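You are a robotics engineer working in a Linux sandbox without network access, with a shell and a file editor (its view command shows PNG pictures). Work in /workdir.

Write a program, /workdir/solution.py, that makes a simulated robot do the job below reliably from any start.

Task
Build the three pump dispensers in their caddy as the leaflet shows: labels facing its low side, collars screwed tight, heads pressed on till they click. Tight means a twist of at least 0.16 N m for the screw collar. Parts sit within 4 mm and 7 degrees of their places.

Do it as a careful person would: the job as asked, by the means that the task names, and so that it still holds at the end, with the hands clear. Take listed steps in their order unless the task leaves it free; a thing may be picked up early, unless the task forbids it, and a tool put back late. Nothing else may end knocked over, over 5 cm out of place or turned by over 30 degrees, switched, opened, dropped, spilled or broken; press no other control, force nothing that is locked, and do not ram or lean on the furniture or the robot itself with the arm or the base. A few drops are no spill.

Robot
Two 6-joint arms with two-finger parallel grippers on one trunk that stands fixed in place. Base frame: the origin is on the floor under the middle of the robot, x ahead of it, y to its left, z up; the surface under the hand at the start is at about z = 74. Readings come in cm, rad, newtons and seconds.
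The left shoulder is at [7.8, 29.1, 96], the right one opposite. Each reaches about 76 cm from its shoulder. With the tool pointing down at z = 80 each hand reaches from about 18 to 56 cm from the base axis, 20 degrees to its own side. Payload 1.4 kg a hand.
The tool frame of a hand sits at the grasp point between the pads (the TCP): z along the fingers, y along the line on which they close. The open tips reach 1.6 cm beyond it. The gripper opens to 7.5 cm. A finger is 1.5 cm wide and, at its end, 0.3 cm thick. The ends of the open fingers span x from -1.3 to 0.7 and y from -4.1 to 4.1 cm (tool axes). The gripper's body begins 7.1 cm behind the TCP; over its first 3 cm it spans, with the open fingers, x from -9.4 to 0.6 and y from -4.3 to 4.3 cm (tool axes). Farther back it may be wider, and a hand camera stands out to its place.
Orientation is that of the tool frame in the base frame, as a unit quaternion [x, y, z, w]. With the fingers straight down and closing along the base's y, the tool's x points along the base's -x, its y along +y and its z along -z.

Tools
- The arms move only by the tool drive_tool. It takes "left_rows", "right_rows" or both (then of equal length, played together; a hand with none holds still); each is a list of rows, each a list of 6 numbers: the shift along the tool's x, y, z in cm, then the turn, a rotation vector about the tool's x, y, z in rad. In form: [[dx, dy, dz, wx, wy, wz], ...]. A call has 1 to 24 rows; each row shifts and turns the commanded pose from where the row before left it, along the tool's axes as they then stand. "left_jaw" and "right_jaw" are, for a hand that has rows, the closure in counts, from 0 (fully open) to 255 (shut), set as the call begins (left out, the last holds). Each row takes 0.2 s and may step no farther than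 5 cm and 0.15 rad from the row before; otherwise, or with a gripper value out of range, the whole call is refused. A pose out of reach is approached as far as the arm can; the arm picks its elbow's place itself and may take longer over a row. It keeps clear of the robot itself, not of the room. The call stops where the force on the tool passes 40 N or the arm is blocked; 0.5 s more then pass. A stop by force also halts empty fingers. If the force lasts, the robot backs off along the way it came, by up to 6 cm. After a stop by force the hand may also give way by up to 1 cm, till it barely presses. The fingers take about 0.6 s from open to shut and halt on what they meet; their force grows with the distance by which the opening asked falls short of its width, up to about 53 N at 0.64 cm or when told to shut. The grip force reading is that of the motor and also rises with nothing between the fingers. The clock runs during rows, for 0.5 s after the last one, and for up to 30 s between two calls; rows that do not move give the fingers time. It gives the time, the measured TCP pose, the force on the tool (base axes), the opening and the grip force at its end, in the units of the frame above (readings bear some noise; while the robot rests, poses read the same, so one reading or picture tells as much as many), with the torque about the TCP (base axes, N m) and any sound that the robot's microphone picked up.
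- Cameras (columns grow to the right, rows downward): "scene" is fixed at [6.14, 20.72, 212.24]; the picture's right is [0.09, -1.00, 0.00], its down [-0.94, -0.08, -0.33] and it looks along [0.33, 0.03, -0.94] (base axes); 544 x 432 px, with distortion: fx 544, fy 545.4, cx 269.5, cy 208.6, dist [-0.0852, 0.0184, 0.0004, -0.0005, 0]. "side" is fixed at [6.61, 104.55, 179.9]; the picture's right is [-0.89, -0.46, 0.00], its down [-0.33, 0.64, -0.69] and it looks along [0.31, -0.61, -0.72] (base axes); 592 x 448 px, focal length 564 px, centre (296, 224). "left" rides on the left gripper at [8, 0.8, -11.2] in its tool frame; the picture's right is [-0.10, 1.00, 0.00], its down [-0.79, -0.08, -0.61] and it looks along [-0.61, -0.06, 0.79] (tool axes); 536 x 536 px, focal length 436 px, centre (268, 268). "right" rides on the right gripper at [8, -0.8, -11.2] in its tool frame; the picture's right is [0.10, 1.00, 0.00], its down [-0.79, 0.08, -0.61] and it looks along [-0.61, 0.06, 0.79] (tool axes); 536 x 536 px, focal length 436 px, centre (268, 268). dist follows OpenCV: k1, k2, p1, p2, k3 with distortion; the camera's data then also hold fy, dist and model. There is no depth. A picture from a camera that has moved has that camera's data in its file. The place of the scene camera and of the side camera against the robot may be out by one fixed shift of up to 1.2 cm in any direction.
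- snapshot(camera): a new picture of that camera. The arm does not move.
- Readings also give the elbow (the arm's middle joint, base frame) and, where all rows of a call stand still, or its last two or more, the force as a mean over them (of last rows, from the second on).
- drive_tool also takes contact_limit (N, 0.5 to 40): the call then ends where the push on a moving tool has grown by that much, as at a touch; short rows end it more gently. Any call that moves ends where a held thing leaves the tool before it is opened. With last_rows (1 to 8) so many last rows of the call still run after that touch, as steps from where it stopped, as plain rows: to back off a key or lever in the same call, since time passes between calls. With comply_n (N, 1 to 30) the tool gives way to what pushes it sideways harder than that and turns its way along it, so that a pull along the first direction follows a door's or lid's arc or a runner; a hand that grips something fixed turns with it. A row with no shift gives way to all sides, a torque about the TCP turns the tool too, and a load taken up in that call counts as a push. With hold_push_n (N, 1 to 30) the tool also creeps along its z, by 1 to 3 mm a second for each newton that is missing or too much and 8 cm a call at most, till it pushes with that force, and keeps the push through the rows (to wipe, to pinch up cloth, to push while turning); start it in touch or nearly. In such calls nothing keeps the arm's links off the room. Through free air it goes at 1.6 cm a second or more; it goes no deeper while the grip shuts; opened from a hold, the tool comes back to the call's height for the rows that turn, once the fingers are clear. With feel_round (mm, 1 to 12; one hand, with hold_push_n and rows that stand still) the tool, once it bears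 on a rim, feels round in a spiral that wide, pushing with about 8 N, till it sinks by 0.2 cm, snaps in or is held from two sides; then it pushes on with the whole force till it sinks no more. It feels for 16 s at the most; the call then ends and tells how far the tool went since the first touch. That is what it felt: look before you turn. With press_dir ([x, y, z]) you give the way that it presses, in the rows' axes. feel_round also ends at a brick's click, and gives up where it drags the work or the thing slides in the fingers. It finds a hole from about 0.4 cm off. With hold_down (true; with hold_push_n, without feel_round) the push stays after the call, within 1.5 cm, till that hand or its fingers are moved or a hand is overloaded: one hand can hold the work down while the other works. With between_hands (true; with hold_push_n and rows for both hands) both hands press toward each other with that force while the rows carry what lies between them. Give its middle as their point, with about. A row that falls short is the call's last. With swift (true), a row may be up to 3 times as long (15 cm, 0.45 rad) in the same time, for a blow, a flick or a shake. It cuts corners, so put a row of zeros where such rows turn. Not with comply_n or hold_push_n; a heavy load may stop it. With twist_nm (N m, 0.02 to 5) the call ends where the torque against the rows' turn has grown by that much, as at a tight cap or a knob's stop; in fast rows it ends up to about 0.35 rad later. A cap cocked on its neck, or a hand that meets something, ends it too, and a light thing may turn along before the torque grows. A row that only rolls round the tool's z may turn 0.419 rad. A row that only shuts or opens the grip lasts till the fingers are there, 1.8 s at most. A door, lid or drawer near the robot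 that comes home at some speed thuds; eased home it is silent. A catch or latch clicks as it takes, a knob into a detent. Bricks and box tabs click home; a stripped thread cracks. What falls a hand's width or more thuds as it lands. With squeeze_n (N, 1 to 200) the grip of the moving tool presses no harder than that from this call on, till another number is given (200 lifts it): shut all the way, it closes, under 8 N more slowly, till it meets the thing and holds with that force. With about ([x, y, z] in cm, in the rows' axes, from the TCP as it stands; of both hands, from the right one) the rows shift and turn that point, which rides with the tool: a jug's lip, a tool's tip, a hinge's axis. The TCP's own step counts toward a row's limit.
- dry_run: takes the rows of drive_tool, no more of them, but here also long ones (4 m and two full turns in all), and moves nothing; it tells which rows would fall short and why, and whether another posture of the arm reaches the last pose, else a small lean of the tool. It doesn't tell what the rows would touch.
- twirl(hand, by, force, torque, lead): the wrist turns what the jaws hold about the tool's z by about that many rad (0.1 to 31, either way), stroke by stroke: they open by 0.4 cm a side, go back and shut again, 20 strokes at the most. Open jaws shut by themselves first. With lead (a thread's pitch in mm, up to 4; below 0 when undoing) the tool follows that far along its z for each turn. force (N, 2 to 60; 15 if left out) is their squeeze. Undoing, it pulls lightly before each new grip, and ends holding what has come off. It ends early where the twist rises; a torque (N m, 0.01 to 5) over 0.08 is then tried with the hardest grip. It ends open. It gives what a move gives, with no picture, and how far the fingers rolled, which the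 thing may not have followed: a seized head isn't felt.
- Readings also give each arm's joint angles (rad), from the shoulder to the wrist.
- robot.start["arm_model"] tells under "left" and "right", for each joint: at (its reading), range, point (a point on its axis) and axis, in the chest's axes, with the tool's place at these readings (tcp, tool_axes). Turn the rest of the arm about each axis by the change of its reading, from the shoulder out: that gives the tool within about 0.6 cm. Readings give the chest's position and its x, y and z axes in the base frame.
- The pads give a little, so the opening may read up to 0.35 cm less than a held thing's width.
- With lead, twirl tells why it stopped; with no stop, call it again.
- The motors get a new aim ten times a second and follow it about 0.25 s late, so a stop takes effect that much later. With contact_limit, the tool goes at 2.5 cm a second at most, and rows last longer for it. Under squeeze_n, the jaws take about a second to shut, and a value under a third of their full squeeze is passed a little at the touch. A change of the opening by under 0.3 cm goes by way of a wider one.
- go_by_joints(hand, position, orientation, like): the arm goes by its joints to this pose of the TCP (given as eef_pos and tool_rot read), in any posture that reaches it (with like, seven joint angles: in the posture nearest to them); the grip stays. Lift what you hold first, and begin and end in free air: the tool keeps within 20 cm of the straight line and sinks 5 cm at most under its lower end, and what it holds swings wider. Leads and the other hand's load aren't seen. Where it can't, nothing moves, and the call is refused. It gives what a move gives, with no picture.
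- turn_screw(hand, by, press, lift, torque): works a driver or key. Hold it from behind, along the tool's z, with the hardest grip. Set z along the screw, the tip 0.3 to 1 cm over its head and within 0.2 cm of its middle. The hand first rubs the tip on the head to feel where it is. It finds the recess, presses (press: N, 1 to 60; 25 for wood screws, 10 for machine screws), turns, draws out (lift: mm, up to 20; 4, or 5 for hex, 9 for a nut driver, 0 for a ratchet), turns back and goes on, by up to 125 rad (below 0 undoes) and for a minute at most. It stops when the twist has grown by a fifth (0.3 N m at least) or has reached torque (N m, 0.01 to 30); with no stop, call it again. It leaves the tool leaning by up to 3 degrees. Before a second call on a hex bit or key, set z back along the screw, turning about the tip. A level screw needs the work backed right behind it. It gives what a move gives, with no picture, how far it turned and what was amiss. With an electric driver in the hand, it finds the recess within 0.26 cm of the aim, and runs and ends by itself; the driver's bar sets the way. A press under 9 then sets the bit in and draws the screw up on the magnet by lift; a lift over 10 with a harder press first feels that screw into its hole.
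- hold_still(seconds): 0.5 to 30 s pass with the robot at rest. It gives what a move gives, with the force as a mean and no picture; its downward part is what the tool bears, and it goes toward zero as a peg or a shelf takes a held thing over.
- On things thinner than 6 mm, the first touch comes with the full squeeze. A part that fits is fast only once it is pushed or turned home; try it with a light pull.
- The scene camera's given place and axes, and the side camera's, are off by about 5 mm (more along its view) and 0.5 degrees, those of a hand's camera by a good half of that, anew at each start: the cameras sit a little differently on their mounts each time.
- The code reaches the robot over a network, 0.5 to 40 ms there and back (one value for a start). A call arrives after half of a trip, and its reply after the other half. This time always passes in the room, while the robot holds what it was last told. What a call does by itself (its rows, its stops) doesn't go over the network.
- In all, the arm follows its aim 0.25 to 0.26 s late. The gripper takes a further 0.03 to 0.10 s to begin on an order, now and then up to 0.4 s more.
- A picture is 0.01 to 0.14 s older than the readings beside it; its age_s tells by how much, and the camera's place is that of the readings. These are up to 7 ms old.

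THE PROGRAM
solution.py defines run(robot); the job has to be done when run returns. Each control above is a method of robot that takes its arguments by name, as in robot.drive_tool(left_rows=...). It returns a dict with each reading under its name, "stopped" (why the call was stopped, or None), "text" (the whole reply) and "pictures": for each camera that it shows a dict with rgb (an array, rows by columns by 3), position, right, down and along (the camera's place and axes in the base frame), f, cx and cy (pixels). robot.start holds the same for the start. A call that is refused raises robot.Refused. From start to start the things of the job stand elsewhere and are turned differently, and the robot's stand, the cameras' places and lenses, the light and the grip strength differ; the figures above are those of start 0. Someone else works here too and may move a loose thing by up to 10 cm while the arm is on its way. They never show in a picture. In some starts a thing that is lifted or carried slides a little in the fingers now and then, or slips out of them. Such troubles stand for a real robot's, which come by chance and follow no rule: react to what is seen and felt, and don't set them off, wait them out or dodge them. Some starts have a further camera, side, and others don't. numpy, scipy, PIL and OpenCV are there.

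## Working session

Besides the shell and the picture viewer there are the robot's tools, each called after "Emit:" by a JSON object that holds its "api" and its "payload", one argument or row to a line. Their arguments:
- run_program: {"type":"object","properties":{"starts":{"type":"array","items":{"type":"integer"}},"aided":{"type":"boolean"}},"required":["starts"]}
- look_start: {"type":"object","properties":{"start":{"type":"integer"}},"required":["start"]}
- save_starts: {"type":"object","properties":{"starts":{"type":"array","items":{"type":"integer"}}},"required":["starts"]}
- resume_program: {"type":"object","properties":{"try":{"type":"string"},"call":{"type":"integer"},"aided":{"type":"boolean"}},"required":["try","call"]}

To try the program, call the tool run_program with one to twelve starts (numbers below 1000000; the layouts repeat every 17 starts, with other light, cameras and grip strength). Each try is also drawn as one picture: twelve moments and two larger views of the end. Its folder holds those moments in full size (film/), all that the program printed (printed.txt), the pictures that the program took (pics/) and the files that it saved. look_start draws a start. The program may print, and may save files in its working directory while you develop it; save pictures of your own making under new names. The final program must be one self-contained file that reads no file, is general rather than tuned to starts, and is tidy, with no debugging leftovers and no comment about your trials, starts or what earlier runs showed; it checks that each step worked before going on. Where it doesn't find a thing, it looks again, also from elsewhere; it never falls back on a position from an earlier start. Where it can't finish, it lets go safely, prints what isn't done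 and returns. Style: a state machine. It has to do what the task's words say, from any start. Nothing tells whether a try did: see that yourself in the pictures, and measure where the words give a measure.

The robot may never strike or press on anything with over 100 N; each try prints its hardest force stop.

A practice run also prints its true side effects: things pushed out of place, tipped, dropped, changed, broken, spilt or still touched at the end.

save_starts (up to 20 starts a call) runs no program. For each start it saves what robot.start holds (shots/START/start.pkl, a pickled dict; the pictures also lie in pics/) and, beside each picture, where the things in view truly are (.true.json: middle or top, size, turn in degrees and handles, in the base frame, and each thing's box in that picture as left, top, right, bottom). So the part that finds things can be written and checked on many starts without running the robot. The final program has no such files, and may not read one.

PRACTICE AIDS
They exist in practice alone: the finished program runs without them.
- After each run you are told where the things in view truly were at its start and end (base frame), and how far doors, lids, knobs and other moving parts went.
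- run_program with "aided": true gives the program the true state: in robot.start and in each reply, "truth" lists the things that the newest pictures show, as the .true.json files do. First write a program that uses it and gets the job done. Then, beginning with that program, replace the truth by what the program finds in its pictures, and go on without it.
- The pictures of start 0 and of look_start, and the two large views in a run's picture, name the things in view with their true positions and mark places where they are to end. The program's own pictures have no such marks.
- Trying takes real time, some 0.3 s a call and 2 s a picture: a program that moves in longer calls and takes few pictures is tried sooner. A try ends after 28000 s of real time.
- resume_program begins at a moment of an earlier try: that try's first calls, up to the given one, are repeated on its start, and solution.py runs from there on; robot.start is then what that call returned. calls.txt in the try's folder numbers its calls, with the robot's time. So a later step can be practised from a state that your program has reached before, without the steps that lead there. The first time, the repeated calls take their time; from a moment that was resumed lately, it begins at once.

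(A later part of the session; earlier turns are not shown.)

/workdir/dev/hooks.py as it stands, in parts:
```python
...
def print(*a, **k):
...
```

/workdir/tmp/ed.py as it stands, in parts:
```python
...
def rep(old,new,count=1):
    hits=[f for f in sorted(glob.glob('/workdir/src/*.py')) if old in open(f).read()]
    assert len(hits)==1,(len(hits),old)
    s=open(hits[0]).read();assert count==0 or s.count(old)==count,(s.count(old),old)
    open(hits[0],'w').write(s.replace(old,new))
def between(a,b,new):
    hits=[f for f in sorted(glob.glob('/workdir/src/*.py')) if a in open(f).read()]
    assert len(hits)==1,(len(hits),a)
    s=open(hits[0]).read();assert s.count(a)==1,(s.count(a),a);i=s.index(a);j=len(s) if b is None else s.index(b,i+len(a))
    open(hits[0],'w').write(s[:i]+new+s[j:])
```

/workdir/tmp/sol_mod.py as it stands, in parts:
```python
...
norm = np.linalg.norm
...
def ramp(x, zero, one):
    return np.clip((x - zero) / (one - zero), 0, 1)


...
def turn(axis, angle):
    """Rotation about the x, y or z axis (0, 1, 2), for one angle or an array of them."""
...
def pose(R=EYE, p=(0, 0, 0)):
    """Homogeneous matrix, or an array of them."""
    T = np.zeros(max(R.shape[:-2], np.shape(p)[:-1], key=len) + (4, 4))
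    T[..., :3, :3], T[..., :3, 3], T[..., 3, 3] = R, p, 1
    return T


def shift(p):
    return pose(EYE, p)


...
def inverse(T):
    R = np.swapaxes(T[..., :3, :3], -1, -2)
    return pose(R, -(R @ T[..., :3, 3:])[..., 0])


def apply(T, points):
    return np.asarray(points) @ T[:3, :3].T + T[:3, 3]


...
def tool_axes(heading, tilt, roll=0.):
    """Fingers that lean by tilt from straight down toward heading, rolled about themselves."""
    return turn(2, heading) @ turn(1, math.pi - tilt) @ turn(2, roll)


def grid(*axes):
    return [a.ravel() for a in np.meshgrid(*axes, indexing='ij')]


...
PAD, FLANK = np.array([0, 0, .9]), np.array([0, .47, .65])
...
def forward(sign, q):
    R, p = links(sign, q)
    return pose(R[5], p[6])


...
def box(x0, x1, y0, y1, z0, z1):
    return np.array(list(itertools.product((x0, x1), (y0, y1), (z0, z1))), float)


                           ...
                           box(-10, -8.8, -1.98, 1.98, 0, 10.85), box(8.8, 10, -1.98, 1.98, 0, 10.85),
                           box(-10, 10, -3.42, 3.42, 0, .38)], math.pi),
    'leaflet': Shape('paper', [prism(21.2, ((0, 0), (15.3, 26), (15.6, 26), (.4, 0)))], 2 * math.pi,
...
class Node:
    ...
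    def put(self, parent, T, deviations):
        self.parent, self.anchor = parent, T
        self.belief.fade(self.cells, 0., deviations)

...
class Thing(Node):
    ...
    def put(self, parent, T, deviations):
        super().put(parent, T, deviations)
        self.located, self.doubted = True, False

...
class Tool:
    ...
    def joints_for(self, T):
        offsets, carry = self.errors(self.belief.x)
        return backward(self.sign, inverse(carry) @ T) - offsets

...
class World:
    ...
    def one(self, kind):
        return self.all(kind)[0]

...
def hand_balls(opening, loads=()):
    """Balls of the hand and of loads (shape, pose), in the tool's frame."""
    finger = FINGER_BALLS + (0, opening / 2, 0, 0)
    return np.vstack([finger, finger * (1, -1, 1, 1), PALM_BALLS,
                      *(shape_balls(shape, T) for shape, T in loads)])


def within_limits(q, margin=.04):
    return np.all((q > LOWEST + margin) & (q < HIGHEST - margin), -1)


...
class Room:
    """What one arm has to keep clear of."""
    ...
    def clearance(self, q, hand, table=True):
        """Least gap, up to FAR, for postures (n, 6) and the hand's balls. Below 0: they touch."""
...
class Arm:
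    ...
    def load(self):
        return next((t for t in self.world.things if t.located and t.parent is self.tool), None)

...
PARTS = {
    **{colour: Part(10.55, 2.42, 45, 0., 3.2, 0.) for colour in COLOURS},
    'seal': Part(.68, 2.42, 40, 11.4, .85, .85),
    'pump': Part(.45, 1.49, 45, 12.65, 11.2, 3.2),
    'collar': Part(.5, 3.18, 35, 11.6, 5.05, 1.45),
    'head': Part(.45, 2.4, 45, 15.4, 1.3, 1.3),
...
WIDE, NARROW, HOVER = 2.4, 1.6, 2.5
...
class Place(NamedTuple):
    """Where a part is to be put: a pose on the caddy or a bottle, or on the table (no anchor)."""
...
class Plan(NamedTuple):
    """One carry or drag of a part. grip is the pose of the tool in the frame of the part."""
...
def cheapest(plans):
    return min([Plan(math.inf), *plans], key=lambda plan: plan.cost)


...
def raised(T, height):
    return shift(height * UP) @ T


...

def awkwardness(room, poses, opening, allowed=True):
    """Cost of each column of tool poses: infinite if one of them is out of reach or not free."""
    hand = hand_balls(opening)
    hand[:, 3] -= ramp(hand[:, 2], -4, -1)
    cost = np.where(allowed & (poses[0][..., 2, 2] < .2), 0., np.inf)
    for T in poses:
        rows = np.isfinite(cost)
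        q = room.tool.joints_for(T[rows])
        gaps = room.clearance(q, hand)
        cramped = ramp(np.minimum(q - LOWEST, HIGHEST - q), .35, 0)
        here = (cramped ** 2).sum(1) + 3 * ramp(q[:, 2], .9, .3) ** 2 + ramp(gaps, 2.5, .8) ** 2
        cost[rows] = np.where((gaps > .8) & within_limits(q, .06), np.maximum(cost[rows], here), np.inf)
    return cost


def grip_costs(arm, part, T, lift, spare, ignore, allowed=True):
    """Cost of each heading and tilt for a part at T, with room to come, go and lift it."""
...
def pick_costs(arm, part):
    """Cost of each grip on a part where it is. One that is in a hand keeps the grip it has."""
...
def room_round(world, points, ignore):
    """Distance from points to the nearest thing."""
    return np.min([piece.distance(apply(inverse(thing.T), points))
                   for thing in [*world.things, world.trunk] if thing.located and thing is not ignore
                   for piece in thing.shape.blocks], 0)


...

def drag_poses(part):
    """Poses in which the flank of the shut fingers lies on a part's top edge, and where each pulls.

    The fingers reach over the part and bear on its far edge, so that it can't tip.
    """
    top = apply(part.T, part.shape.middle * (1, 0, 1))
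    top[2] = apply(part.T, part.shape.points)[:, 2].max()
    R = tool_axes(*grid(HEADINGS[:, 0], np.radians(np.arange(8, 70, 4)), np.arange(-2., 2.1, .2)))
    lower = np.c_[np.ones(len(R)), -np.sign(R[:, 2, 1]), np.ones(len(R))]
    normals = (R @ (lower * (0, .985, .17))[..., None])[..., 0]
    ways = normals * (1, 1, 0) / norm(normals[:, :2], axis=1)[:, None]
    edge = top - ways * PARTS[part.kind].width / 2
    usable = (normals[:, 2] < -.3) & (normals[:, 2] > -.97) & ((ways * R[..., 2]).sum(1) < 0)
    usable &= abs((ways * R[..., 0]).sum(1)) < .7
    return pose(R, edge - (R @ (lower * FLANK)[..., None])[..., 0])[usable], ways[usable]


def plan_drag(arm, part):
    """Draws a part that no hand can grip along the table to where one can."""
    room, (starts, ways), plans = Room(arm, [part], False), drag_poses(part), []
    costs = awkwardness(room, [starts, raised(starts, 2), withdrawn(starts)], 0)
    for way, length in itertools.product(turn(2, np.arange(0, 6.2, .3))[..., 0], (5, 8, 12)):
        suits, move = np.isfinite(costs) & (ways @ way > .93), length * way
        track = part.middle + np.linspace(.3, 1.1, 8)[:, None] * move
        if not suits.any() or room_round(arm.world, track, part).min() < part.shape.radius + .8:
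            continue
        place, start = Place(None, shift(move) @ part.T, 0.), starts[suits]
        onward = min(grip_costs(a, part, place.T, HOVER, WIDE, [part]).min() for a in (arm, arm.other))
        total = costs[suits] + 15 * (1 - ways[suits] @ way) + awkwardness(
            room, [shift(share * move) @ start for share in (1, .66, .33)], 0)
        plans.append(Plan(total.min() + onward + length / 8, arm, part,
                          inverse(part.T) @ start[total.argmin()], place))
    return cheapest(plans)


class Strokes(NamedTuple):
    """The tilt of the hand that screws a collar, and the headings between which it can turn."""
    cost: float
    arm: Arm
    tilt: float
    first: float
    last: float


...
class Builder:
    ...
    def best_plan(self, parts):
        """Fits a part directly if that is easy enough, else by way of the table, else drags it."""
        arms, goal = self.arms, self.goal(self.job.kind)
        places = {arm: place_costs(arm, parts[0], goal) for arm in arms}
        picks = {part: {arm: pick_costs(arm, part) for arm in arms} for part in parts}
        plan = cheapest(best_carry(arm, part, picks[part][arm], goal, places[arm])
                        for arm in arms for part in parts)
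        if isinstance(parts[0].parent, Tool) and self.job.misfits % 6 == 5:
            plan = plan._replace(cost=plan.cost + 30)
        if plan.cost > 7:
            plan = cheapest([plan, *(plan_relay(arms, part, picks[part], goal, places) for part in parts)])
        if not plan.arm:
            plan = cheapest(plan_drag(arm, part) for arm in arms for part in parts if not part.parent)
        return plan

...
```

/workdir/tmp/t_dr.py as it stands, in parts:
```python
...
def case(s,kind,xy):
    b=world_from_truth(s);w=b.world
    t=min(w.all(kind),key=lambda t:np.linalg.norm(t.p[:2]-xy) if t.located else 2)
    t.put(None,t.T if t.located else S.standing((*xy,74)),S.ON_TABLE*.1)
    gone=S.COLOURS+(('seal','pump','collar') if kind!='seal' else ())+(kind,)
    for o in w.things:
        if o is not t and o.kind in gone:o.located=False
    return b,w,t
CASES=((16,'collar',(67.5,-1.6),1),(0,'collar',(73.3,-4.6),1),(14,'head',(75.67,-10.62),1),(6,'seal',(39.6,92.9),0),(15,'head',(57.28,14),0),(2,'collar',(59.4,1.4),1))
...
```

```bash
cd /workdir/tmp && cat ed.py && cat > e1.py <<'EOF'
from ed import *
between('def drag_poses(part):','class Strokes(NamedTuple):','''def drag_poses(part):
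    """Poses in which the flank of the shut fingers lies on a part's top edge, and where each pulls.

    The fingers reach over the part and bear on its far edge, so that it can't tip.
    """
    top = apply(part.T, part.shape.middle * (1, 0, 1))
    top[2] = apply(part.T, part.shape.points)[:, 2].max()
    R = tool_axes(*grid(np.arange(0, 6.28, .09), np.arange(.14, 1.2, .07), np.arange(-2., 2.1, .15)))
    lower = np.c_[np.ones(len(R)), -np.sign(R[:, 2, 1]), np.ones(len(R))]
    normals = (R @ (lower * (0, .985, .17))[..., None])[..., 0]
    ways = normals * (1, 1, 0) / norm(normals[:, :2], axis=1)[:, None]
    edge = top - ways * PARTS[part.kind].width / 2
    usable = (normals[:, 2] < -.3) & (normals[:, 2] > -.97) & ((ways * R[..., 2]).sum(1) < 0)
    usable &= abs((ways * R[..., 0]).sum(1)) < .7
    return pose(R, edge - (R @ (lower * FLANK)[..., None])[..., 0])[usable], ways[usable]


def plan_drag(arm, part):
    """Draws a part that no hand can grip along the table to where one can.

    Fingers that lie low can also pull askew, unless the part is as easily tipped as a seal.
    """
    room, (starts, ways), plans = Room(arm, [part], False), drag_poses(part), []
    costs = awkwardness(room, [starts, raised(starts, 2), raised(starts, 4)], 0, margin=.3)
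    leeway = .07 + .25 * ramp(starts[:, 2, 2], -.9, -.7) * (part.kind != 'seal')
    for way, length in itertools.product(turn(2, np.arange(0, 6.2, .2))[..., 0], (5, 7, 9, 12)):
        askew, move = (1 - ways @ way) / leeway, length * way
        suits = np.isfinite(costs) & (askew < 1)
        track = part.middle + np.linspace(.3, 1.1, 8)[:, None] * move
        if not suits.any() or room_round(arm.world, track, part).min() < part.shape.radius + .5:
            continue
        place, start = Place(None, shift(move) @ part.T, 0.), starts[suits]
        poses = [shift(share * move) @ start for share in (1, .75, .5, .25)]
        total = costs[suits] + 2 * askew[suits] + awkwardness(
            room, [*poses, raised(poses[0], 4)], 0, margin=.3)
        if np.isfinite(total).any():
            onward = min(grip_costs(a, part, place.T, HOVER, WIDE, [part]).min()
                         for a in (arm, arm.other))
            plans.append(Plan(total.min() + onward + length / 8, arm, part,
                              inverse(part.T) @ start[total.argmin()], place))
    return cheapest(plans)


''')
rep('def awkwardness(room, poses, opening, allowed=True):','def awkwardness(room, poses, opening, allowed=True, margin=.8):')
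rep('''+ ramp(gaps, 2.5, .8) ** 2
        cost[rows] = np.where((gaps > .8) & within_limits(q, .06), np.maximum(cost[rows], here), np.inf)''','''+ 2 * ramp(gaps, 2.5, .1) ** 2
        free = (gaps > margin) & within_limits(q, .06)
        cost[rows] = np.where(free, np.maximum(cost[rows], here), np.inf)''')
EOF
python e1.py; cat > t_dr2.py <<'EOF'
from t_dr import *
for s,kind,xy,side in CASES:
    b,w,t=case(s,kind,xy);t0=time.time()
    p=S.cheapest(S.plan_drag(a,t) for a in b.arms)
    if not p.arm: print(s,'FAIL',[(o.kind,o.p) for o in w.things if o.located]);continue
    T=t.T@p.grip;mv=p.place.T[:3,3]-t.p;a=p.arm;room=S.Room(a,[t],False);hand=S.hand_balls(0);hand[:,3]-=S.ramp(hand[:,2],-4,-1)
    q=a.tool.joints_for(S.shift(np.linspace(0,1,6)[:,None]*mv)@T)
    n=T[:3,:3]@np.array([0,-np.sign(T[2,1])*.985,.17]);d=n[:2]/np.linalg.norm(n[:2]);u=mv/np.linalg.norm(mv)
    print(s,kind,a.side,'cost %.1f'%p.cost,'move',mv[:2],'tilt %.0f'%np.degrees(np.arccos(-T[2,2])),'askew %.0f'%np.degrees(np.arccos(min(1,d@u[:2]))),'nz %.2f'%n[2],'way.z %.2f way.x %.2f'%(u@T[:3,2],u@T[:3,0]),'q',q[0],q[-1],'gaps',room.clearance(q,hand),'%.1fs'%(time.time()-t0))
EOF
export OMP_NUM_THREADS=1 OPENBLAS_NUM_THREADS=1; python t_dr2.py
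```

```text
import glob
def rep(old,new,count=1):
    hits=[f for f in sorted(glob.glob('/workdir/src/*.py')) if old in open(f).read()]
    assert len(hits)==1,(len(hits),old)
    s=open(hits[0]).read();assert count==0 or s.count(old)==count,(s.count(old),old)
    open(hits[0],'w').write(s.replace(old,new))
def between(a,b,new):
    hits=[f for f in sorted(glob.glob('/workdir/src/*.py')) if a in open(f).read()]
    assert len(hits)==1,(len(hits),a)
    s=open(hits[0]).read();assert s.count(a)==1,(s.count(a),a);i=s.index(a);j=len(s) if b is None else s.index(b,i+len(a))
    open(hits[0],'w').write(s[:i]+new+s[j:])
16 FAIL [('caddy', array([39.6, 32.4, 74. ])), ('rack', array([55.,  2., 74.])), ('collar', array([67.5, -1.6, 74. ])), ('head', array([51.32, 40.45, 74.  ])), ('head', array([ 55.27, -18.58,  74.  ])), ('head', array([48.01,  1.75, 74.  ])), ('leaflet', array([70., 35., 74.]))]
0 collar right cost 6.0 move [-3.43 -6.1 ] tilt 56 askew 17 nz -0.91 way.z -0.81 way.x 0.26 q [ 0.34  1.56  0.49  0.17  1.18 -1.83] [ 0.25  1.24  1.15 -0.15  1.11 -1.88] gaps [0.78 0.86 1.17 1.69 1.32 0.69] 3.2s
14 head right cost 5.3 move [-4.41 -7.84] tilt 60 askew 1 nz -0.80 way.z -0.37 way.x -0.65 q [0.31 1.55 0.49 0.08 1.9  1.2 ] [ 0.19  1.19  1.26 -0.34  1.8   1.14] gaps [1.04 1.02 0.99 0.98 1.23 1.53] 3.0s
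6 seal left cost 1.6 move [-3.27 -3.78] tilt 60 askew 2 nz -0.93 way.z -0.76 way.x -0.39 q [-1.08  1.45  0.79 -0.14  1.81  1.53] [-1.1   1.23  1.27 -0.4   1.79  1.51] gaps [1.77 1.77 1.77 1.77 1.77 1.77] 4.9s
15 head left cost 1.9 move [0.85 4.93] tilt 44 askew 1 nz -0.77 way.z -0.61 way.x -0.25 q [0.11 1.15 1.1  0.51 0.89 0.26] [0.02 1.19 0.99 0.65 0.86 0.14] gaps [1.24 1.85 2.19 2.31 2.06 1.62] 4.1s
2 collar left cost 1.7 move [0.85 4.93] tilt 32 askew 3 nz -0.46 way.z -0.27 way.x -0.18 q [0.46 1.26 0.75 0.59 1.44 0.44] [0.37 1.19 0.9  0.52 1.39 0.37] gaps [1.61 1.77 1.92 2.03 2.14 2.26] 7.4s
```

```bash
cd /workdir/tmp && cat > t_dr3.py <<'EOF'
from t_dr import *
s,kind,xy,side=CASES[0]
b,w,t=case(s,kind,xy);a=b.arms[1]
room=S.Room(a,[t],False);st,ways=S.drag_poses(t);hand=S.hand_balls(0);hand[:,3]-=S.ramp(hand[:,2],-4,-1)
ok=S.within_limits(a.tool.joints_for(st),.06);st,ways=st[ok],ways[ok]
G=lambda T:room.clearance(a.tool.joints_for(T),hand)
g0=np.min([G(st),G(S.raised(st,2)),G(S.raised(st,4))],0)
leeway = .07 + .25 * S.ramp(st[:, 2, 2], -.9, -.7)
for ang in np.arange(0,6.2,.2):
  for L in (5,7,9,12):
    way=S.turn(2,ang)[:,0];m=np.flatnonzero((1-ways@way)<leeway);mv=L*way
    if not len(m):continue
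    g=np.min([g0[m]]+[G(S.shift(f*mv)@st[m]) for f in (.25,.5,.75,1)],0);k=m[g.argmax()]
    if g.max()>-.7:
        tr=S.room_round(w,t.middle+np.linspace(.3,1.1,8)[:,None]*mv,t).min()-t.shape.radius
        print('dir %.0f L %d gap %.2f track %.1f'%(np.degrees(ang),L,g.max(),tr),'tilt %.0f'%np.degrees(np.arccos(-st[k,2,2])),'askew %.0f'%np.degrees(np.arccos(ways[k]@way)),a.tool.joints_for(st[k]),'onward',[round(S.grip_costs(y,t,S.shift(mv)@t.T,2.5,2.4,[t]).min(),1) for y in b.arms])
EOF
export OMP_NUM_THREADS=1 OPENBLAS_NUM_THREADS=1; python t_dr3.py; ls ../shots/16/ ../shots/16/pics
```

```text
dir 92 L 5 gap 0.57 track 7.0 tilt 52 askew 45 [ 0.4   1.31  0.83  0.1   1.38 -0.64] onward [np.float64(inf), np.float64(inf)]
dir 92 L 7 gap -0.42 track 5.4 tilt 60 askew 45 [ 0.4   1.24  1.1  -0.24  1.37 -0.76] onward [np.float64(inf), np.float64(inf)]
dir 92 L 9 gap -0.47 track 3.5 tilt 60 askew 45 [ 0.4   1.24  1.1  -0.24  1.37 -0.76] onward [np.float64(3.1), np.float64(inf)]
dir 103 L 5 gap 1.21 track 5.9 tilt 52 askew 43 [ 0.37  1.36  0.72  0.2   1.22 -0.78] onward [np.float64(inf), np.float64(inf)]
dir 103 L 7 gap 0.86 track 5.4 tilt 52 askew 43 [ 0.37  1.36  0.72  0.2   1.22 -0.78] onward [np.float64(inf), np.float64(inf)]
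dir 103 L 9 gap 0.17 track 4.8 tilt 56 askew 46 [ 0.34  1.34  0.8   0.09  1.11 -0.83] onward [np.float64(inf), np.float64(inf)]
dir 115 L 5 gap 1.11 track 4.9 tilt 48 askew 34 [ 0.37  1.49  0.42  0.44  1.25 -0.8 ] onward [np.float64(inf), np.float64(inf)]
dir 115 L 7 gap 0.44 track 4.0 tilt 52 askew 31 [ 0.34  1.45  0.54  0.33  1.14 -0.71] onward [np.float64(inf), np.float64(inf)]
dir 115 L 9 gap -0.34 track 3.1 tilt 56 askew 35 [ 0.32  1.43  0.61  0.24  1.02 -0.76] onward [np.float64(inf), np.float64(inf)]
dir 126 L 5 gap 0.56 track 4.0 tilt 52 askew 20 [ 0.34  1.45  0.54  0.33  1.14 -0.71] onward [np.float64(inf), np.float64(inf)]
dir 126 L 7 gap -0.50 track 2.7 tilt 52 askew 20 [ 0.34  1.45  0.54  0.33  1.14 -0.71] onward [np.float64(inf), np.float64(inf)]
dir 138 L 5 gap -0.12 track 3.1 tilt 52 askew 9 [ 0.34  1.45  0.54  0.33  1.14 -0.71] onward [np.float64(inf), np.float64(inf)]
dir 149 L 5 gap -0.64 track 2.5 tilt 52 askew 3 [ 0.34  1.45  0.54  0.33  1.14 -0.71] onward [np.float64(inf), np.float64(inf)]
dir 218 L 5 gap -0.38 track 2.9 tilt 44 askew 38 [0.29 1.56 0.38 0.47 1.27 1.73] onward [np.float64(inf), np.float64(inf)]
dir 218 L 7 gap -0.42 track 1.1 tilt 44 askew 38 [0.29 1.56 0.38 0.47 1.27 1.73] onward [np.float64(inf), np.float64(inf)]
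dir 218 L 9 gap -0.28 track -0.5 tilt 44 askew 38 [0.29 1.56 0.38 0.47 1.27 1.73] onward [np.float64(inf), np.float64(inf)]
dir 218 L 12 gap -0.28 track -0.9 tilt 44 askew 38 [0.29 1.56 0.38 0.47 1.27 1.73] onward [np.float64(inf), np.float64(1.1)]
dir 241 L 5 gap -0.60 track 4.5 tilt 64 askew 34 [ 0.27  1.53  0.55  0.29  0.65 -1.93] onward [np.float64(inf), np.float64(inf)]
dir 241 L 7 gap -0.69 track 3.4 tilt 64 askew 34 [ 0.27  1.53  0.55  0.29  0.65 -1.93] onward [np.float64(inf), np.float64(1.7)]
dir 252 L 5 gap -0.28 track 5.5 tilt 64 askew 45 [ 0.27  1.53  0.55  0.29  0.65 -1.93] onward [np.float64(inf), np.float64(inf)]
dir 252 L 7 gap -0.34 track 4.9 tilt 64 askew 45 [ 0.27  1.53  0.55  0.29  0.65 -1.93] onward [np.float64(inf), np.float64(3.3)]
dir 275 L 5 gap -0.47 track 7.3 tilt 60 askew 44 [0.29 1.5  0.53 0.22 0.9  0.24] onward [np.float64(inf), np.float64(inf)]
dir 286 L 5 gap -0.42 track 7.6 tilt 52 askew 34 [ 0.34  1.48  0.46  0.41  1.07 -0.03] onward [np.float64(inf), np.float64(1.4)]
dir 298 L 5 gap -0.30 track 7.9 tilt 56 askew 24 [ 0.33  1.38  0.71  0.18  1.03 -0.01] onward [np.float64(inf), np.float64(inf)]
../shots/16/:
pics
start.pkl

../shots/16/pics:
000_left.json
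000_left.png
000_left.true.json
000_right.json
000_right.png
000_right.true.json
000_scene.json
000_scene.png
000_scene.true.json
000_side.json
000_side.png
000_side.true.json
```

View /workdir/shots/16/pics/000_scene.png

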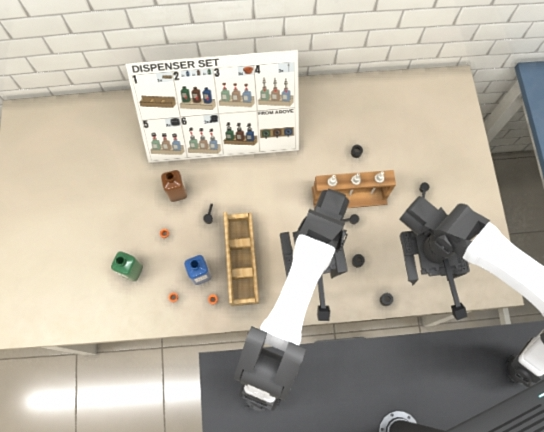

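```bash
cd /workdir/tmp && python -c "
import json
for s in (16,0,14):
    print(s)
    for t in json.load(open('../shots/%d/pics/000_scene.true.json'%s)):
        print('  ',{k:v for k,v in t.items() if k not in ('box',)})
" | cut -c1-170 | head -70; ls ../runs; sed -n 1,80p ../src/p4*.py
```

```text
16
002_start1
003_start0
004_start11
004_start12
004_start2
005_start19
006_start2
006_start5
007_start2
007_start5
008_start12
008_start13
009_start12
010_start12
011_start12
012_start12
013_start0
013_start13
013_start7
013_start8
014_start0
014_start1
014_start13
014_start3
014_start7
014_start8
015_start1
015_start10
015_start12
015_start13
015_start3
015_start5
015_start8
015_start9
016_start1
016_start10
016_start12
016_start3
016_start5
016_start9
# ------------------------------------------------------------------------------------ belief

AMBIGUITIES = {'caddy': math.pi, **{colour: math.pi / 2 for colour in COLOURS}}


def spread(level, height, lean, yaw):
    return np.array([level, level, height, lean, lean, yaw])


class Belief:
    """Mean and covariance of all that is uncertain."""

    def __init__(self):
        self.x, self.P = np.zeros(0), np.zeros((0, 0))

    def allot(self, deviations, means=0.):
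        cells = slice(len(self.x), len(self.x) + len(deviations))
        self.x, self.P = np.pad(self.x, (0, len(deviations))), np.pad(self.P, (0, len(deviations)))
        self.fade(cells, 0., deviations)
        self.x[cells] = means
        return cells

    def fade(self, cells, kept, deviations):
        """Keeps a share of what is known of these cells and adds new doubt."""
        self.x[cells] *= kept
        self.P[cells] *= kept
        self.P[:, cells] *= kept
        self.P[cells, cells] += np.diag(np.square(deviations))


class Evidence:
    """Errors measured along rows of twists, each group with the Jacobian of its twist.

    The errors of a group may share a bias of the given deviation.
    """

    def __init__(self, groups, bias=0.):
        self.J = np.vstack([J for J, _, _, _ in groups])
        self.M = np.zeros((len(self.J),) * 2)
        self.b = np.zeros(len(self.J))
        for k, (_, rows, errors, weights) in enumerate(groups):
            at = slice(6 * k, 6 * k + 6)
            shared = bias ** 2 / (1 + bias ** 2 * weights.sum()) * (weights @ rows)
            gain = (rows - shared).T * weights
            self.M[at, at], self.b[at] = gain @ rows, gain @ errors

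    def fuse(self, mean, P, around):
        """Kalman update of mean and P by evidence that was gathered at the state around."""
        PJ = P @ self.J.T
        gain = np.linalg.solve(np.eye(len(self.b)) + self.J @ PJ @ self.M, PJ.T).T
        P = P - gain @ self.M @ PJ.T
        return mean + gain @ (self.b + self.M @ self.J @ (around - mean)), (P + P.T) / 2


def twist_rows(axes, origin):
    """Twists about the base's origin of shifts along, and turns about, axes at an origin."""
    rows = np.zeros((6, 6))
    rows[:3, :3], rows[:3, 3:], rows[3:, 3:] = axes, cross_matrix(origin) @ axes, axes
    return rows


class Node:
    """A frame with an uncertain pose on a parent frame, or on the base."""

    def __init__(self, belief, parent=None, T=np.eye(4), deviations=np.zeros(6)):
        self.belief, self.cells = belief, belief.allot(deviations)
        self.parent, self.anchor = parent, T

    def put(self, parent, T, deviations):
        self.parent, self.anchor = parent, T
        self.belief.fade(self.cells, 0., deviations)

    def loosen(self, deviations):
        self.belief.fade(self.cells, 1., deviations)

    def local(self, x=None):
        error = (self.belief.x if x is None else x)[self.cells]
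        return pose(rotation(error[3:]) @ self.anchor[:3, :3], self.anchor[:3, 3] + error[:3])

    def frame(self, x):Traceback (most recent call last):
  File "<string>", line 6, in <module>
    print('  ',{k:v for k,v in t.items() if k not in ('box',)})
                               ^^^^^^^
AttributeError: 'str' object has no attribute 'items'
```

```bash
cd /workdir/tmp && cat > e2.py <<'EOF'
from ed import *
between('def plan_drag(arm, part):','class Strokes(NamedTuple):','''def drag_moves(arms, part):
    """The free straight ways of a part over the table, and the cost of gripping it at their ends.

    Where no hand could, the cost tells how far the end is from a better one.
    """
    moves = [length * way for way in turn(2, np.arange(0, 6.2, .2))[..., 0] for length in (5, 7, 9, 12)]
    moves = np.array([move for move in moves if part.shape.radius + .5 < room_round(
        arms[0].world, part.middle + np.linspace(.3, 1.1, 8)[:, None] * move, part).min()])
    costs = [min(grip_costs(arm, part, shift(move) @ part.T, HOVER, WIDE, [part]).min() for arm in arms)
             for move in moves]
    return [(move, np.min(costs + 2 * norm(moves - move, axis=1))) for move in moves]


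def plan_drag(arms, part):
    """Draws a part that no hand can grip along the table toward where one can.

    Fingers that lie low can also pull askew, unless the part is as easily tipped as a seal.
    """
    (starts, ways), moves, plans = drag_poses(part), drag_moves(arms, part), []
    leeway = .07 + .25 * ramp(starts[:, 2, 2], -.9, -.7) * (part.kind != 'seal')
    for arm in arms:
        room = Room(arm, [part], False)
        costs = awkwardness(room, [starts, raised(starts, 2), raised(starts, 4)], 0, margin=.3)
        costs += part.failures * arm.random.uniform(0, 1, len(costs))
        for move, onward in moves:
            askew = (1 - ways @ move / norm(move)) / leeway
            suits = np.isfinite(costs) & (askew < 1)
            if suits.any():
                poses = [shift(share * move) @ starts[suits] for share in (1, .75, .5, .25)]
                total = costs[suits] + 2 * askew[suits] + awkwardness(
                    room, [*poses, raised(poses[0], 4)], 0, margin=.3)
                plans.append(Plan(total.min() + onward + norm(move) / 8, arm, part,
                                  inverse(part.T) @ starts[suits][total.argmin()],
                                  Place(None, shift(move) @ part.T, 0.)))
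    return cheapest(plans)


''')
rep("cheapest(plan_drag(arm, part) for arm in arms for part in parts if not part.parent)","cheapest(plan_drag(arms, part) for part in parts if not part.parent)")
EOF
python e2.py; cat > t_dr2.py <<'EOF'
from t_dr import *
for s,kind,xy,side in CASES:
  b,w,t=case(s,kind,xy)
  for _ in range(4):
    t0=time.time()
    c=[S.pick_costs(a,t).min() for a in b.arms]
    if min(c)<np.inf: print('   grip',np.array(c),t.p);break
    p=S.plan_drag(b.arms,t)
    if not p.arm: print(s,'FAIL',[(o.kind,o.p) for o in w.things if o.located]);break
    T=t.T@p.grip;mv=p.place.T[:3,3]-t.p;a=p.arm;room=S.Room(a,[t],False);hand=S.hand_balls(0);hand[:,3]-=S.ramp(hand[:,2],-4,-1)
    q=a.tool.joints_for(S.shift(np.linspace(0,1,6)[:,None]*mv)@T)
    n=T[:3,:3]@np.array([0,-np.sign(T[2,1])*.985,.17]);d=n[:2]/np.linalg.norm(n[:2]);u=mv/np.linalg.norm(mv)
    print(s,kind,a.side,'cost %.1f'%p.cost,'move',mv[:2],'tilt %.0f'%np.degrees(np.arccos(-T[2,2])),'askew %.0f'%np.degrees(np.arccos(min(1,d@u[:2]))),'nz %.2f'%n[2],'way.z %.2f way.x %.2f'%(u@T[:3,2],u@T[:3,0]),'q',q[0],q[-1],'gaps',room.clearance(q,hand),'%.1fs'%(time.time()-t0))
    t.put(None,p.place.T,S.ON_TABLE*.1)
EOF
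export OMP_NUM_THREADS=1 OPENBLAS_NUM_THREADS=1; python t_dr2.py
```

```text
16 collar left cost 12.5 move [-0.56 -4.97] tilt 56 askew 44 nz -0.52 way.z 0.46 way.x -0.70 q [ 0.43  1.35  0.8   0.02  1.34 -0.7 ] [ 0.51  1.52  0.47  0.19  1.41 -0.65] gaps [0.38 0.38 0.38 0.38 0.38 0.38] 5.5s
16 collar right cost 3.5 move [-0.56 -4.97] tilt 64 askew 24 nz -0.93 way.z -0.84 way.x -0.25 q [0.17 1.5  0.65 0.09 0.78 0.79] [0.09 1.42 0.8  0.07 0.72 0.71] gaps [1.   1.99 2.2  2.06 1.62 1.37] 7.1s
   grip [inf 0.5] [ 66.38 -11.54  74.  ]
0 collar right cost 6.0 move [-3.43 -6.1 ] tilt 56 askew 17 nz -0.91 way.z -0.81 way.x 0.26 q [ 0.34  1.56  0.49  0.17  1.18 -1.83] [ 0.25  1.24  1.15 -0.15  1.11 -1.88] gaps [0.78 0.86 1.17 1.69 1.32 0.69] 5.5s
   grip [ inf 0.91] [ 69.87 -10.7   74.  ]
14 head right cost 5.3 move [-4.41 -7.84] tilt 60 askew 1 nz -0.80 way.z -0.37 way.x -0.65 q [0.31 1.55 0.49 0.08 1.9  1.2 ] [ 0.19  1.19  1.26 -0.34  1.8   1.14] gaps [1.04 1.02 0.99 0.98 1.23 1.53] 4.4s
   grip [ inf 0.68] [ 71.26 -18.47  74.  ]
6 seal left cost 1.6 move [-3.27 -3.78] tilt 60 askew 2 nz -0.93 way.z -0.76 way.x -0.39 q [-1.08  1.45  0.79 -0.14  1.81  1.53] [-1.1   1.23  1.27 -0.4   1.79  1.51] gaps [1.77 1.77 1.77 1.77 1.77 1.77] 6.5s
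   grip [0.52  inf] [36.33 89.12 74.  ]
15 head left cost 1.9 move [0.85 4.93] tilt 44 askew 1 nz -0.77 way.z -0.61 way.x -0.25 q [0.11 1.15 1.1  0.51 0.89 0.26] [0.02 1.19 0.99 0.65 0.86 0.14] gaps [1.24 1.85 2.19 2.31 2.06 1.62] 5.4s
   grip [0.4 inf] [58.13 18.92 74.  ]
   grip [2.28  inf] [59.4  1.4 74. ]
```

```bash
cd /workdir/tmp && cat > e3.py <<'EOF'
from ed import *
rep("""                           box(-10, 10, -3.42, 3.42, 0, .38)], math.pi),""","""                           box(-10, 10, -3.42, 3.42, 0, .38)], math.pi,
                  blocks=[box(-10, 10, -1.98, 1.98, 0, 11.97), box(-10, 10, -3.42, 3.42, 0, .38)]),""")
EOF
python e3.py; export OMP_NUM_THREADS=1 OPENBLAS_NUM_THREADS=1; python t_dr2.py
```

```text
16 collar left cost 12.5 move [-0.56 -4.97] tilt 56 askew 44 nz -0.52 way.z 0.46 way.x -0.70 q [ 0.43  1.35  0.8   0.02  1.34 -0.7 ] [ 0.51  1.52  0.47  0.19  1.41 -0.65] gaps [0.38 0.38 0.38 0.38 0.38 0.38] 5.0s
16 collar right cost 3.5 move [-0.56 -4.97] tilt 64 askew 24 nz -0.93 way.z -0.84 way.x -0.25 q [0.17 1.5  0.65 0.09 0.78 0.79] [0.09 1.42 0.8  0.07 0.72 0.71] gaps [1.   1.99 2.2  2.06 1.62 1.37] 6.4s
   grip [inf 0.5] [ 66.38 -11.54  74.  ]
0 collar right cost 6.2 move [-3.43 -6.1 ] tilt 56 askew 22 nz -0.91 way.z -0.78 way.x 0.34 q [ 0.36  1.53  0.54  0.12  1.27 -1.76] [ 0.27  1.23  1.18 -0.2   1.2  -1.81] gaps [0.64 0.66 0.77 1.12 1.03 0.35] 4.9s
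   grip [ inf 0.91] [ 69.87 -10.7   74.  ]
14 head right cost 5.5 move [-5.54 -4.28] tilt 56 askew 21 nz -0.91 way.z -0.66 way.x -0.55 q [0.26 1.56 0.48 0.14 1.79 1.6 ] [ 0.21  1.19  1.27 -0.29  1.75  1.57] gaps [0.82 0.81 0.81 0.83 1.   0.76] 3.4s
   grip [ inf 0.67] [ 70.14 -14.9   74.  ]
6 seal left cost 1.6 move [-3.27 -3.78] tilt 60 askew 2 nz -0.93 way.z -0.76 way.x -0.39 q [-1.08  1.45  0.79 -0.14  1.81  1.53] [-1.1   1.23  1.27 -0.4   1.79  1.51] gaps [1.77 1.77 1.77 1.77 1.77 1.77] 6.2s
   grip [0.52  inf] [36.33 89.12 74.  ]
15 head left cost 1.9 move [0.85 4.93] tilt 44 askew 1 nz -0.77 way.z -0.61 way.x -0.25 q [0.11 1.15 1.1  0.51 0.89 0.26] [0.02 1.19 0.99 0.65 0.86 0.14] gaps [1.24 1.85 2.19 2.31 2.06 1.62] 4.3s
   grip [0.4 inf] [58.13 18.92 74.  ]
   grip [2.28  inf] [59.4  1.4 74. ]
```

```bash
cd /workdir/tmp && cat > t_dr4.py <<'EOF'
from t_dr import *
b,w,t=case(*CASES[0][:3]);a=b.arms[0]
T=S.forward(-1,np.array([ 0.43,1.35,0.8,0.02,1.34,-0.7 ]));print(T)
hand=S.hand_balls(0);print(np.c_[S.apply(T,hand[-13:,:3]),hand[-13:,3]]);print(w.one('rack').T)
print(S.Room(a,[t],False).clearance(np.array([[ 0.43,1.35,0.8,0.02,1.34,-0.7 ]]),hand))
print([ (p[0].middle,p[0].half) for p in S.Room(a,[t],False).blocks][:6])
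EOF
python t_dr4.py; sed -n 95,239p ../src/p4*.py
```

```text
[[-0.02  0.77  0.64 68.9 ]
 [ 0.7   0.47 -0.54 -0.  ]
 [-0.71  0.43 -0.55 76.93]
 [ 0.    0.    0.    1.  ]]
[[61.47 -2.48 85.91  1.9 ]
 [63.79 -1.09 87.21  1.9 ]
 [66.1   0.31 88.51  1.9 ]
 [61.4   0.03 83.34  1.9 ]
 [63.71  1.43 84.64  1.9 ]
 [66.03  2.82 85.93  1.9 ]
 [61.33  2.55 80.76  1.9 ]
 [63.64  3.95 82.06  1.9 ]
 [65.96  5.34 83.36  1.9 ]
 [61.36  3.44 86.67  3.2 ]
 [61.04  8.08 82.26  1.8 ]
 [60.98 10.38 79.9   1.8 ]
 [61.1  12.81 77.09  2.7 ]]
[[ 0. -1.  0. 55.]
 [ 1.  0.  0.  2.]
 [ 0.  0.  1. 74.]
 [ 0.  0.  0.  1.]]
[0.65]
[(array([ 0.  , -0.31,  1.96]), array([11.7 ,  3.21,  1.96])), (array([0.  , 3.12, 3.08]), array([11.7 ,  0.41,  3.08])), (array([0.  , 0.  , 5.99]), array([10.  ,  1.98,  5.99])), (array([0.  , 0.  , 0.19]), array([10.  ,  3.42,  0.19])), (array([-0.  ,  0.  ,  0.47]), array([1.08, 1.08, 0.47])), (array([-0. ,  0. ,  1.5]), array([1.24, 1.24, 0.6 ]))]
    def p(self):
        return self.T[:3, 3]

    def root(self):
        return self.parent.root() if self.parent else self


class Thing(Node):
    """Something that can be seen, hide other things and be in the way.

    It is confirmed once a hand's camera has seen it, and doubted while it isn't where it should
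    be. votes counts the evidence that a bottle's labels or the caddy's low side face as thought.
    """

    def __init__(self, belief, kind, shape=None):
        super().__init__(belief)
        self.kind, self.shape = kind, shape or SHAPES[kind]
        self.located = self.confirmed = self.doubted = self.fitted = False
        self.votes, self.viewpoints, self.failures = 0., [], 0

    @property
    def middle(self):
        return apply(self.T, self.shape.middle)

    @property
    def ambiguous(self):
        return self.kind in AMBIGUITIES and self.votes < 1

    def put(self, parent, T, deviations):
        super().put(parent, T, deviations)
        self.located, self.doubted = True, False

    def unsettle(self, slide, swing):
        """Doubts its pose: it may be cocked in its place, or have sunk or swung in the fingers."""
        if not isinstance(self.parent, Tool):
            lean = .07 * swing / math.sqrt(self.shape.radius)
            return self.loosen(spread(.1 * slide, .2 * slide, lean, .03 * swing))
        down, lever = self.parent.T[2, :3] * (1, 0, 1) * slide, self.local()[:3, 3] - PAD
        ways = [(*.25 * down, 0, 0, 0), (*.07 * np.cross(EYE[1], down), 0, 0, 0)]
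        ways += [(*np.cross(spin, lever), *spin) for spin in swing * EYE[:2] * [[.025], [.06]]]
        self.belief.P[self.cells, self.cells] += np.transpose(ways) @ np.array(ways)

    def attach(self, parent, deviations):
        """Changes the parent and leaves the thing where it is."""
        self.put(parent, inverse(parent.T) @ self.T if parent else self.T, deviations)


class Tool:
    """The true pose of a hand: its joints' readings and a learnt model of their errors."""

    MIDDLE = np.array([.5, .3, 1.5, 1.1, 1.57, 0])
    DRIFT = np.array([1.5, 1.5, 1.5, 2., 2., 2.5]) * 1e-3
    # Means and deviations in mrad: offset, gain, bow, sag, backlash and wind-up of each joint.
    MEANS = np.array([[0] * 6, [0] * 6, [0] * 6, [0, .8, 1.1, 8, 20, 0], [0, 0, 0, 1.8, .6, 0],
                      [-2.5, -.7, -.2, -1, -1.8, -1.8]])
    DEVIATIONS = np.array([[12, 12, 12, 40, 40, 50], [7] * 6, [7] * 6, [0, 2, 3, 8, 8, 8],
                           [0, 0, 1, 1.5, 1.5, 1.5], [1] * 6])

    def __init__(self, belief, side):
        self.belief, self.side, self.sign = belief, side, SIDES[side]
        self.cells = belief.allot(self.DEVIATIONS.ravel() * 1e-3, self.MEANS.ravel() * 1e-3)
        self.drift = belief.allot(self.DRIFT)
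        self.base = Node(belief, None, pose(turn(1, -.012), base_of(self.sign)),
                         np.array([.7, .5, .5, .008, .01, .008]))
        self.fingers = {side: Thing(belief, 'finger', FINGERS[side]) for side in FINGERS}
        self.palm, self.lens = Thing(belief, 'palm', PALM), Thing(belief, 'lens', LENS)
        for body in (self.palm, self.lens):
            body.put(self, np.eye(4), np.zeros(6))
        self.q = self.opening = self.terms = self.cache = self.balls = None

    def update(self, q, lag, opening):
        if self.q is not None:
            kept = math.exp(-norm(q - self.q) / .8)
            self.belief.fade(self.drift, kept, self.DRIFT * math.sqrt(1 - kept ** 2))
        self.q, self.opening, self.cache = q, opening, None
        strain = lag - np.clip(lag, -1.3 * FRICTION, 1.3 * FRICTION)
        load = weight_torques(self.sign, q) - STIFFNESS * strain
        self.terms = np.array([np.ones(6), np.sin(q - self.MIDDLE), 1 - np.cos(q - self.MIDDLE),
                               load, np.tanh(load / [1, .1, .1, .05, .03, .01]),
                               np.tanh(lag / .006)])
        self.balls = self.arm_balls(q)
        for side, finger in self.fingers.items():
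            finger.put(self, shift((0, side * opening / 2, 0)), np.array([0, .008, 0, 0, 0, 0]))

    def errors(self, x):
        """The joints' errors at this posture, and what carries the ideal arm onto the true one."""
        offsets = (x[self.cells].reshape(6, 6) * self.terms).sum(0) + x[self.drift]
        return offsets, self.base.local(x) @ shift(-base_of(self.sign))

    def frame(self, x):
        key = x[self.cells.start:self.base.cells.stop].tobytes()
        if self.cache is None or self.cache[0] != key:
            offsets, carry = self.errors(x)
            R, p = links(self.sign, self.q + offsets)
            axes = joint_axes(self.sign, R) @ carry[:3, :3].T
            twists = np.c_[np.cross(apply(carry, p[:6]), axes), axes].T
            J = self.base.frame(x)[1]
            J[:, self.drift] = twists
            J[:, self.cells] = np.hstack([twists * term for term in self.terms])
            self.cache = key, carry @ pose(R[5], p[6]), J
        return self.cache[1:]

    def at(self, x):
        return self.frame(x)[0]

    @property
    def T(self):
        return self.at(self.belief.x)

    def root(self):
        return self

    def twists(self, point):
        """Shift of a point on the hand, and its turn, for each joint: 6 by 6."""
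        J = self.frame(self.belief.x)[1][:, self.drift]
        return np.vstack([J[:3] - cross_matrix(point) @ J[3:], J[3:]])

    def doubt(self):
        """How far the TCP may be from where it is thought to be."""
        T, J = self.frame(self.belief.x)
        J = J[:3] - cross_matrix(T[:3, 3]) @ J[3:]
        return math.sqrt(np.trace(J @ self.belief.P @ J.T) / 3)

    def pose_at(self, q):
        offsets, carry = self.errors(self.belief.x)
        return carry @ forward(self.sign, q + offsets)

    def joints_for(self, T):
        offsets, carry = self.errors(self.belief.x)
        return backward(self.sign, inverse(carry) @ T) - offsets

    def arm_balls(self, q):
        """Centres (..., n, 3) and radii of balls that cover the arm up to the wrist."""
        offsets, carry = self.errors(self.belief.x)
        R, p = links(self.sign, q + offsets)
        knee = p[2] + R[2] @ np.array([-ELBOW_OFFSET, 0, 0])
        balls = [(p[1] + share * (p[2] - p[1]), 4.2) for share in (0, .25, .5, .75)]
        balls += [(p[2], 5.), (knee + 1.5 * R[2][..., 2], 4.8)]
        balls += [(knee + share * (p[3] - knee), 3.4) for share in (.3, .5, .7, .85)]
        balls += [(p[3], 4.), (p[4] - 6 * R[3][..., 0], 4.2), (p[4] - 4 * R[3][..., 0]
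                                                               - 4 * R[3][..., 2], 3.)]
        centres = np.stack([centre for centre, _ in balls], -2)
        return apply(carry, centres), np.array([radius for _, radius in balls])
```

```bash
cd /workdir/tmp && cat > e4.py <<'EOF'
from ed import *
rep('''    """Poses in which the flank of the shut fingers lies on a part's top edge, and where each pulls.

    The fingers reach over the part and bear on its far edge, so that it can't tip.
    """''','''    """Poses in which the flank of the shut fingers lies on a part's top edge, and where each pulls.

    The fingers reach over the part and bear on its far edge, so that it can't tip. A flank that
    lies flat has some leeway to pull askew, unless the part is as easily tipped as a seal.
    """''')
rep('''    return pose(R, edge - (R @ (lower * FLANK)[..., None])[..., 0])[usable], ways[usable]
''','''    leeway = .07 + .25 * ramp(normals[:, 2], -.6, -.85) * (part.kind != 'seal')
    poses = pose(R, edge - (R @ (lower * FLANK)[..., None])[..., 0])
    return poses[usable], ways[usable], leeway[usable]
''')
rep('''    """Draws a part that no hand can grip along the table toward where one can.

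    Fingers that lie low can also pull askew, unless the part is as easily tipped as a seal.
    """
    (starts, ways), moves, plans = drag_poses(part), drag_moves(arms, part), []
    leeway = .07 + .25 * ramp(starts[:, 2, 2], -.9, -.7) * (part.kind != 'seal')
''','''    """Draws a part that no hand can grip along the table toward where one can."""
    (starts, ways, leeway), moves, plans = drag_poses(part), drag_moves(arms, part), []
''')
EOF
python e4.py; export OMP_NUM_THREADS=1 OPENBLAS_NUM_THREADS=1; python t_dr2.py
```

```text
16 collar right cost 20.7 move [-2.94  4.04] tilt 52 askew 20 nz -0.37 way.z 0.21 way.x -0.48 q [ 0.34  1.45  0.54  0.33  1.14 -0.71] [ 0.42  1.33  0.78  0.18  1.2  -0.65] gaps [0.72 0.72 0.72 0.72 0.72 0.48] 4.8s
16 FAIL [('caddy', array([39.6, 32.4, 74. ])), ('rack', array([55.,  2., 74.])), ('collar', array([64.56,  2.44, 74.  ])), ('head', array([51.32, 40.45, 74.  ])), ('head', array([ 55.27, -18.58,  74.  ])), ('head', array([48.01,  1.75, 74.  ])), ('leaflet', array([70., 35., 74.]))]
0 collar right cost 6.2 move [-3.43 -6.1 ] tilt 56 askew 22 nz -0.91 way.z -0.78 way.x 0.34 q [ 0.36  1.53  0.54  0.12  1.27 -1.76] [ 0.27  1.23  1.18 -0.2   1.2  -1.81] gaps [0.64 0.66 0.77 1.12 1.03 0.35] 4.9s
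   grip [ inf 0.91] [ 69.87 -10.7   74.  ]
14 head right cost 5.5 move [-5.54 -4.28] tilt 56 askew 21 nz -0.91 way.z -0.66 way.x -0.55 q [0.26 1.56 0.48 0.14 1.79 1.6 ] [ 0.21  1.19  1.27 -0.29  1.75  1.57] gaps [0.82 0.81 0.81 0.83 1.   0.76] 3.1s
   grip [ inf 0.67] [ 70.14 -14.9   74.  ]
6 seal left cost 1.6 move [-3.27 -3.78] tilt 60 askew 2 nz -0.93 way.z -0.76 way.x -0.39 q [-1.08  1.45  0.79 -0.14  1.81  1.53] [-1.1   1.23  1.27 -0.4   1.79  1.51] gaps [1.77 1.77 1.77 1.77 1.77 1.77] 7.0s
   grip [0.52  inf] [36.33 89.12 74.  ]
15 head left cost 1.9 move [0.85 4.93] tilt 44 askew 1 nz -0.77 way.z -0.61 way.x -0.25 q [0.11 1.15 1.1  0.51 0.89 0.26] [0.02 1.19 0.99 0.65 0.86 0.14] gaps [1.24 1.85 2.19 2.31 2.06 1.62] 4.7s
   grip [0.4 inf] [58.13 18.92 74.  ]
   grip [2.28  inf] [59.4  1.4 74. ]
```

```bash
cd /workdir/tmp && cat > t_dr3.py <<'EOF'
from t_dr import *
from sol_mod import *
def poses(part,FL):
    top = apply(part.T, part.shape.middle * (1, 0, 1))
    top[2] = apply(part.T, part.shape.points)[:, 2].max()
    R = tool_axes(*grid(np.arange(0, 6.28, .09), np.arange(.14, 1.3, .05), np.arange(-2.4, 2.5, .1)))
    lower = np.c_[np.ones(len(R)), -np.sign(R[:, 2, 1]), np.ones(len(R))]
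    normals = (R @ (lower * (0, .985, .17))[..., None])[..., 0]
    ways = normals * (1, 1, 0) / norm(normals[:, :2], axis=1)[:, None]
    edge = top - ways * PARTS[part.kind].width / 2
    usable = (normals[:, 2] < -.1) & (normals[:, 2] > -.99)
    P = pose(R, edge - (R @ (lower * FL)[..., None])[..., 0])
    return P[usable], ways[usable], normals[usable,2]
s,kind,xy,side=CASES[0]
b,w,t=case(s,kind,xy)
moves=drag_moves(b.arms,t)
for a in b.arms:
  room=S.Room(a,[t],False);st,ways,nz=poses(t,FLANK);hand=S.hand_balls(0);hand[:,3]-=S.ramp(hand[:,2],-4,-1)
  ok=S.within_limits(a.tool.joints_for(st),.06);st,ways,nz=st[ok],ways[ok],nz[ok]
  G=lambda T:room.clearance(a.tool.joints_for(T),hand)
  g0=np.min([G(st),G(S.raised(st,2)),G(S.raised(st,4))],0)
  leeway = .07 + .25 * S.ramp(nz, -.6, -.85)
  for mv,on in moves:
    L=norm(mv);way=mv/L;m=np.flatnonzero(((1-ways@way)<leeway)&(g0>-.5))
    if not len(m):continue
    g=np.min([g0[m]]+[G(S.shift(f*mv)@st[m]) for f in (.25,.5,.75,1)],0);k=m[g.argmax()]
    if g.max()>-.2:
        print(a.side,'dir %.0f L %.0f gap %.2f'%(np.degrees(np.arctan2(mv[1],mv[0]))%360,L,g.max()),'tilt %.0f'%np.degrees(np.arccos(-st[k,2,2])),'askew %.0f nz %.2f wx %.2f'%(np.degrees(np.arccos(ways[k]@way)),nz[k],ways[k]@st[k,:3,0]),a.tool.joints_for(st[k]),'onward %.1f'%on)
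EOF
export OMP_NUM_THREADS=1 OPENBLAS_NUM_THREADS=1; python t_dr3.py
```

```text
left dir 229 L 5 gap -0.19 tilt 51 askew 31 nz -0.68 wx 0.48 [0.31 1.51 0.61 0.19 1.2  1.99] onward 6.3
right dir 115 L 5 gap -0.07 tilt 51 askew 21 nz -0.26 wx -0.20 [ 0.35  1.43  0.55  0.32  1.21 -0.5 ] onward 12.7
right dir 126 L 5 gap 0.58 tilt 51 askew 19 nz -0.33 wx -0.26 [ 0.34  1.51  0.38  0.44  1.14 -0.67] onward 14.4
right dir 138 L 5 gap 0.11 tilt 54 askew 11 nz -0.34 wx -0.27 [ 0.32  1.52  0.39  0.41  1.04 -0.73] onward 16.3
right dir 229 L 5 gap 0.29 tilt 74 askew 42 nz -0.93 wx -0.88 [ 0.23  1.69  0.35  0.22  0.45 -1.83] onward 6.3
right dir 229 L 7 gap 0.29 tilt 74 askew 42 nz -0.93 wx -0.88 [ 0.23  1.69  0.35  0.22  0.45 -1.83] onward 4.5
right dir 229 L 9 gap 0.29 tilt 74 askew 42 nz -0.93 wx -0.88 [ 0.23  1.69  0.35  0.22  0.45 -1.83] onward 2.9
right dir 241 L 7 gap -0.13 tilt 74 askew 41 nz -0.98 wx -0.81 [ 0.25  1.51  0.77 -0.15  0.54 -1.9 ] onward 1.7
right dir 241 L 9 gap 0.05 tilt 74 askew 41 nz -0.98 wx -0.81 [ 0.25  1.51  0.77 -0.15  0.54 -1.9 ] onward 4.1
right dir 241 L 12 gap 0.10 tilt 68 askew 46 nz -0.92 wx -0.77 [ 0.26  1.51  0.63  0.14  0.6  -1.82] onward 0.8
right dir 298 L 5 gap -0.16 tilt 54 askew 22 nz -0.34 wx -0.27 [ 0.36  1.34  0.76  0.17  1.14 -0.04] onward 3.4
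right dir 309 L 5 gap 0.42 tilt 51 askew 20 nz -0.11 wx -0.08 [ 0.38  1.32  0.77  0.23  1.17 -0.34] onward 5.3
```

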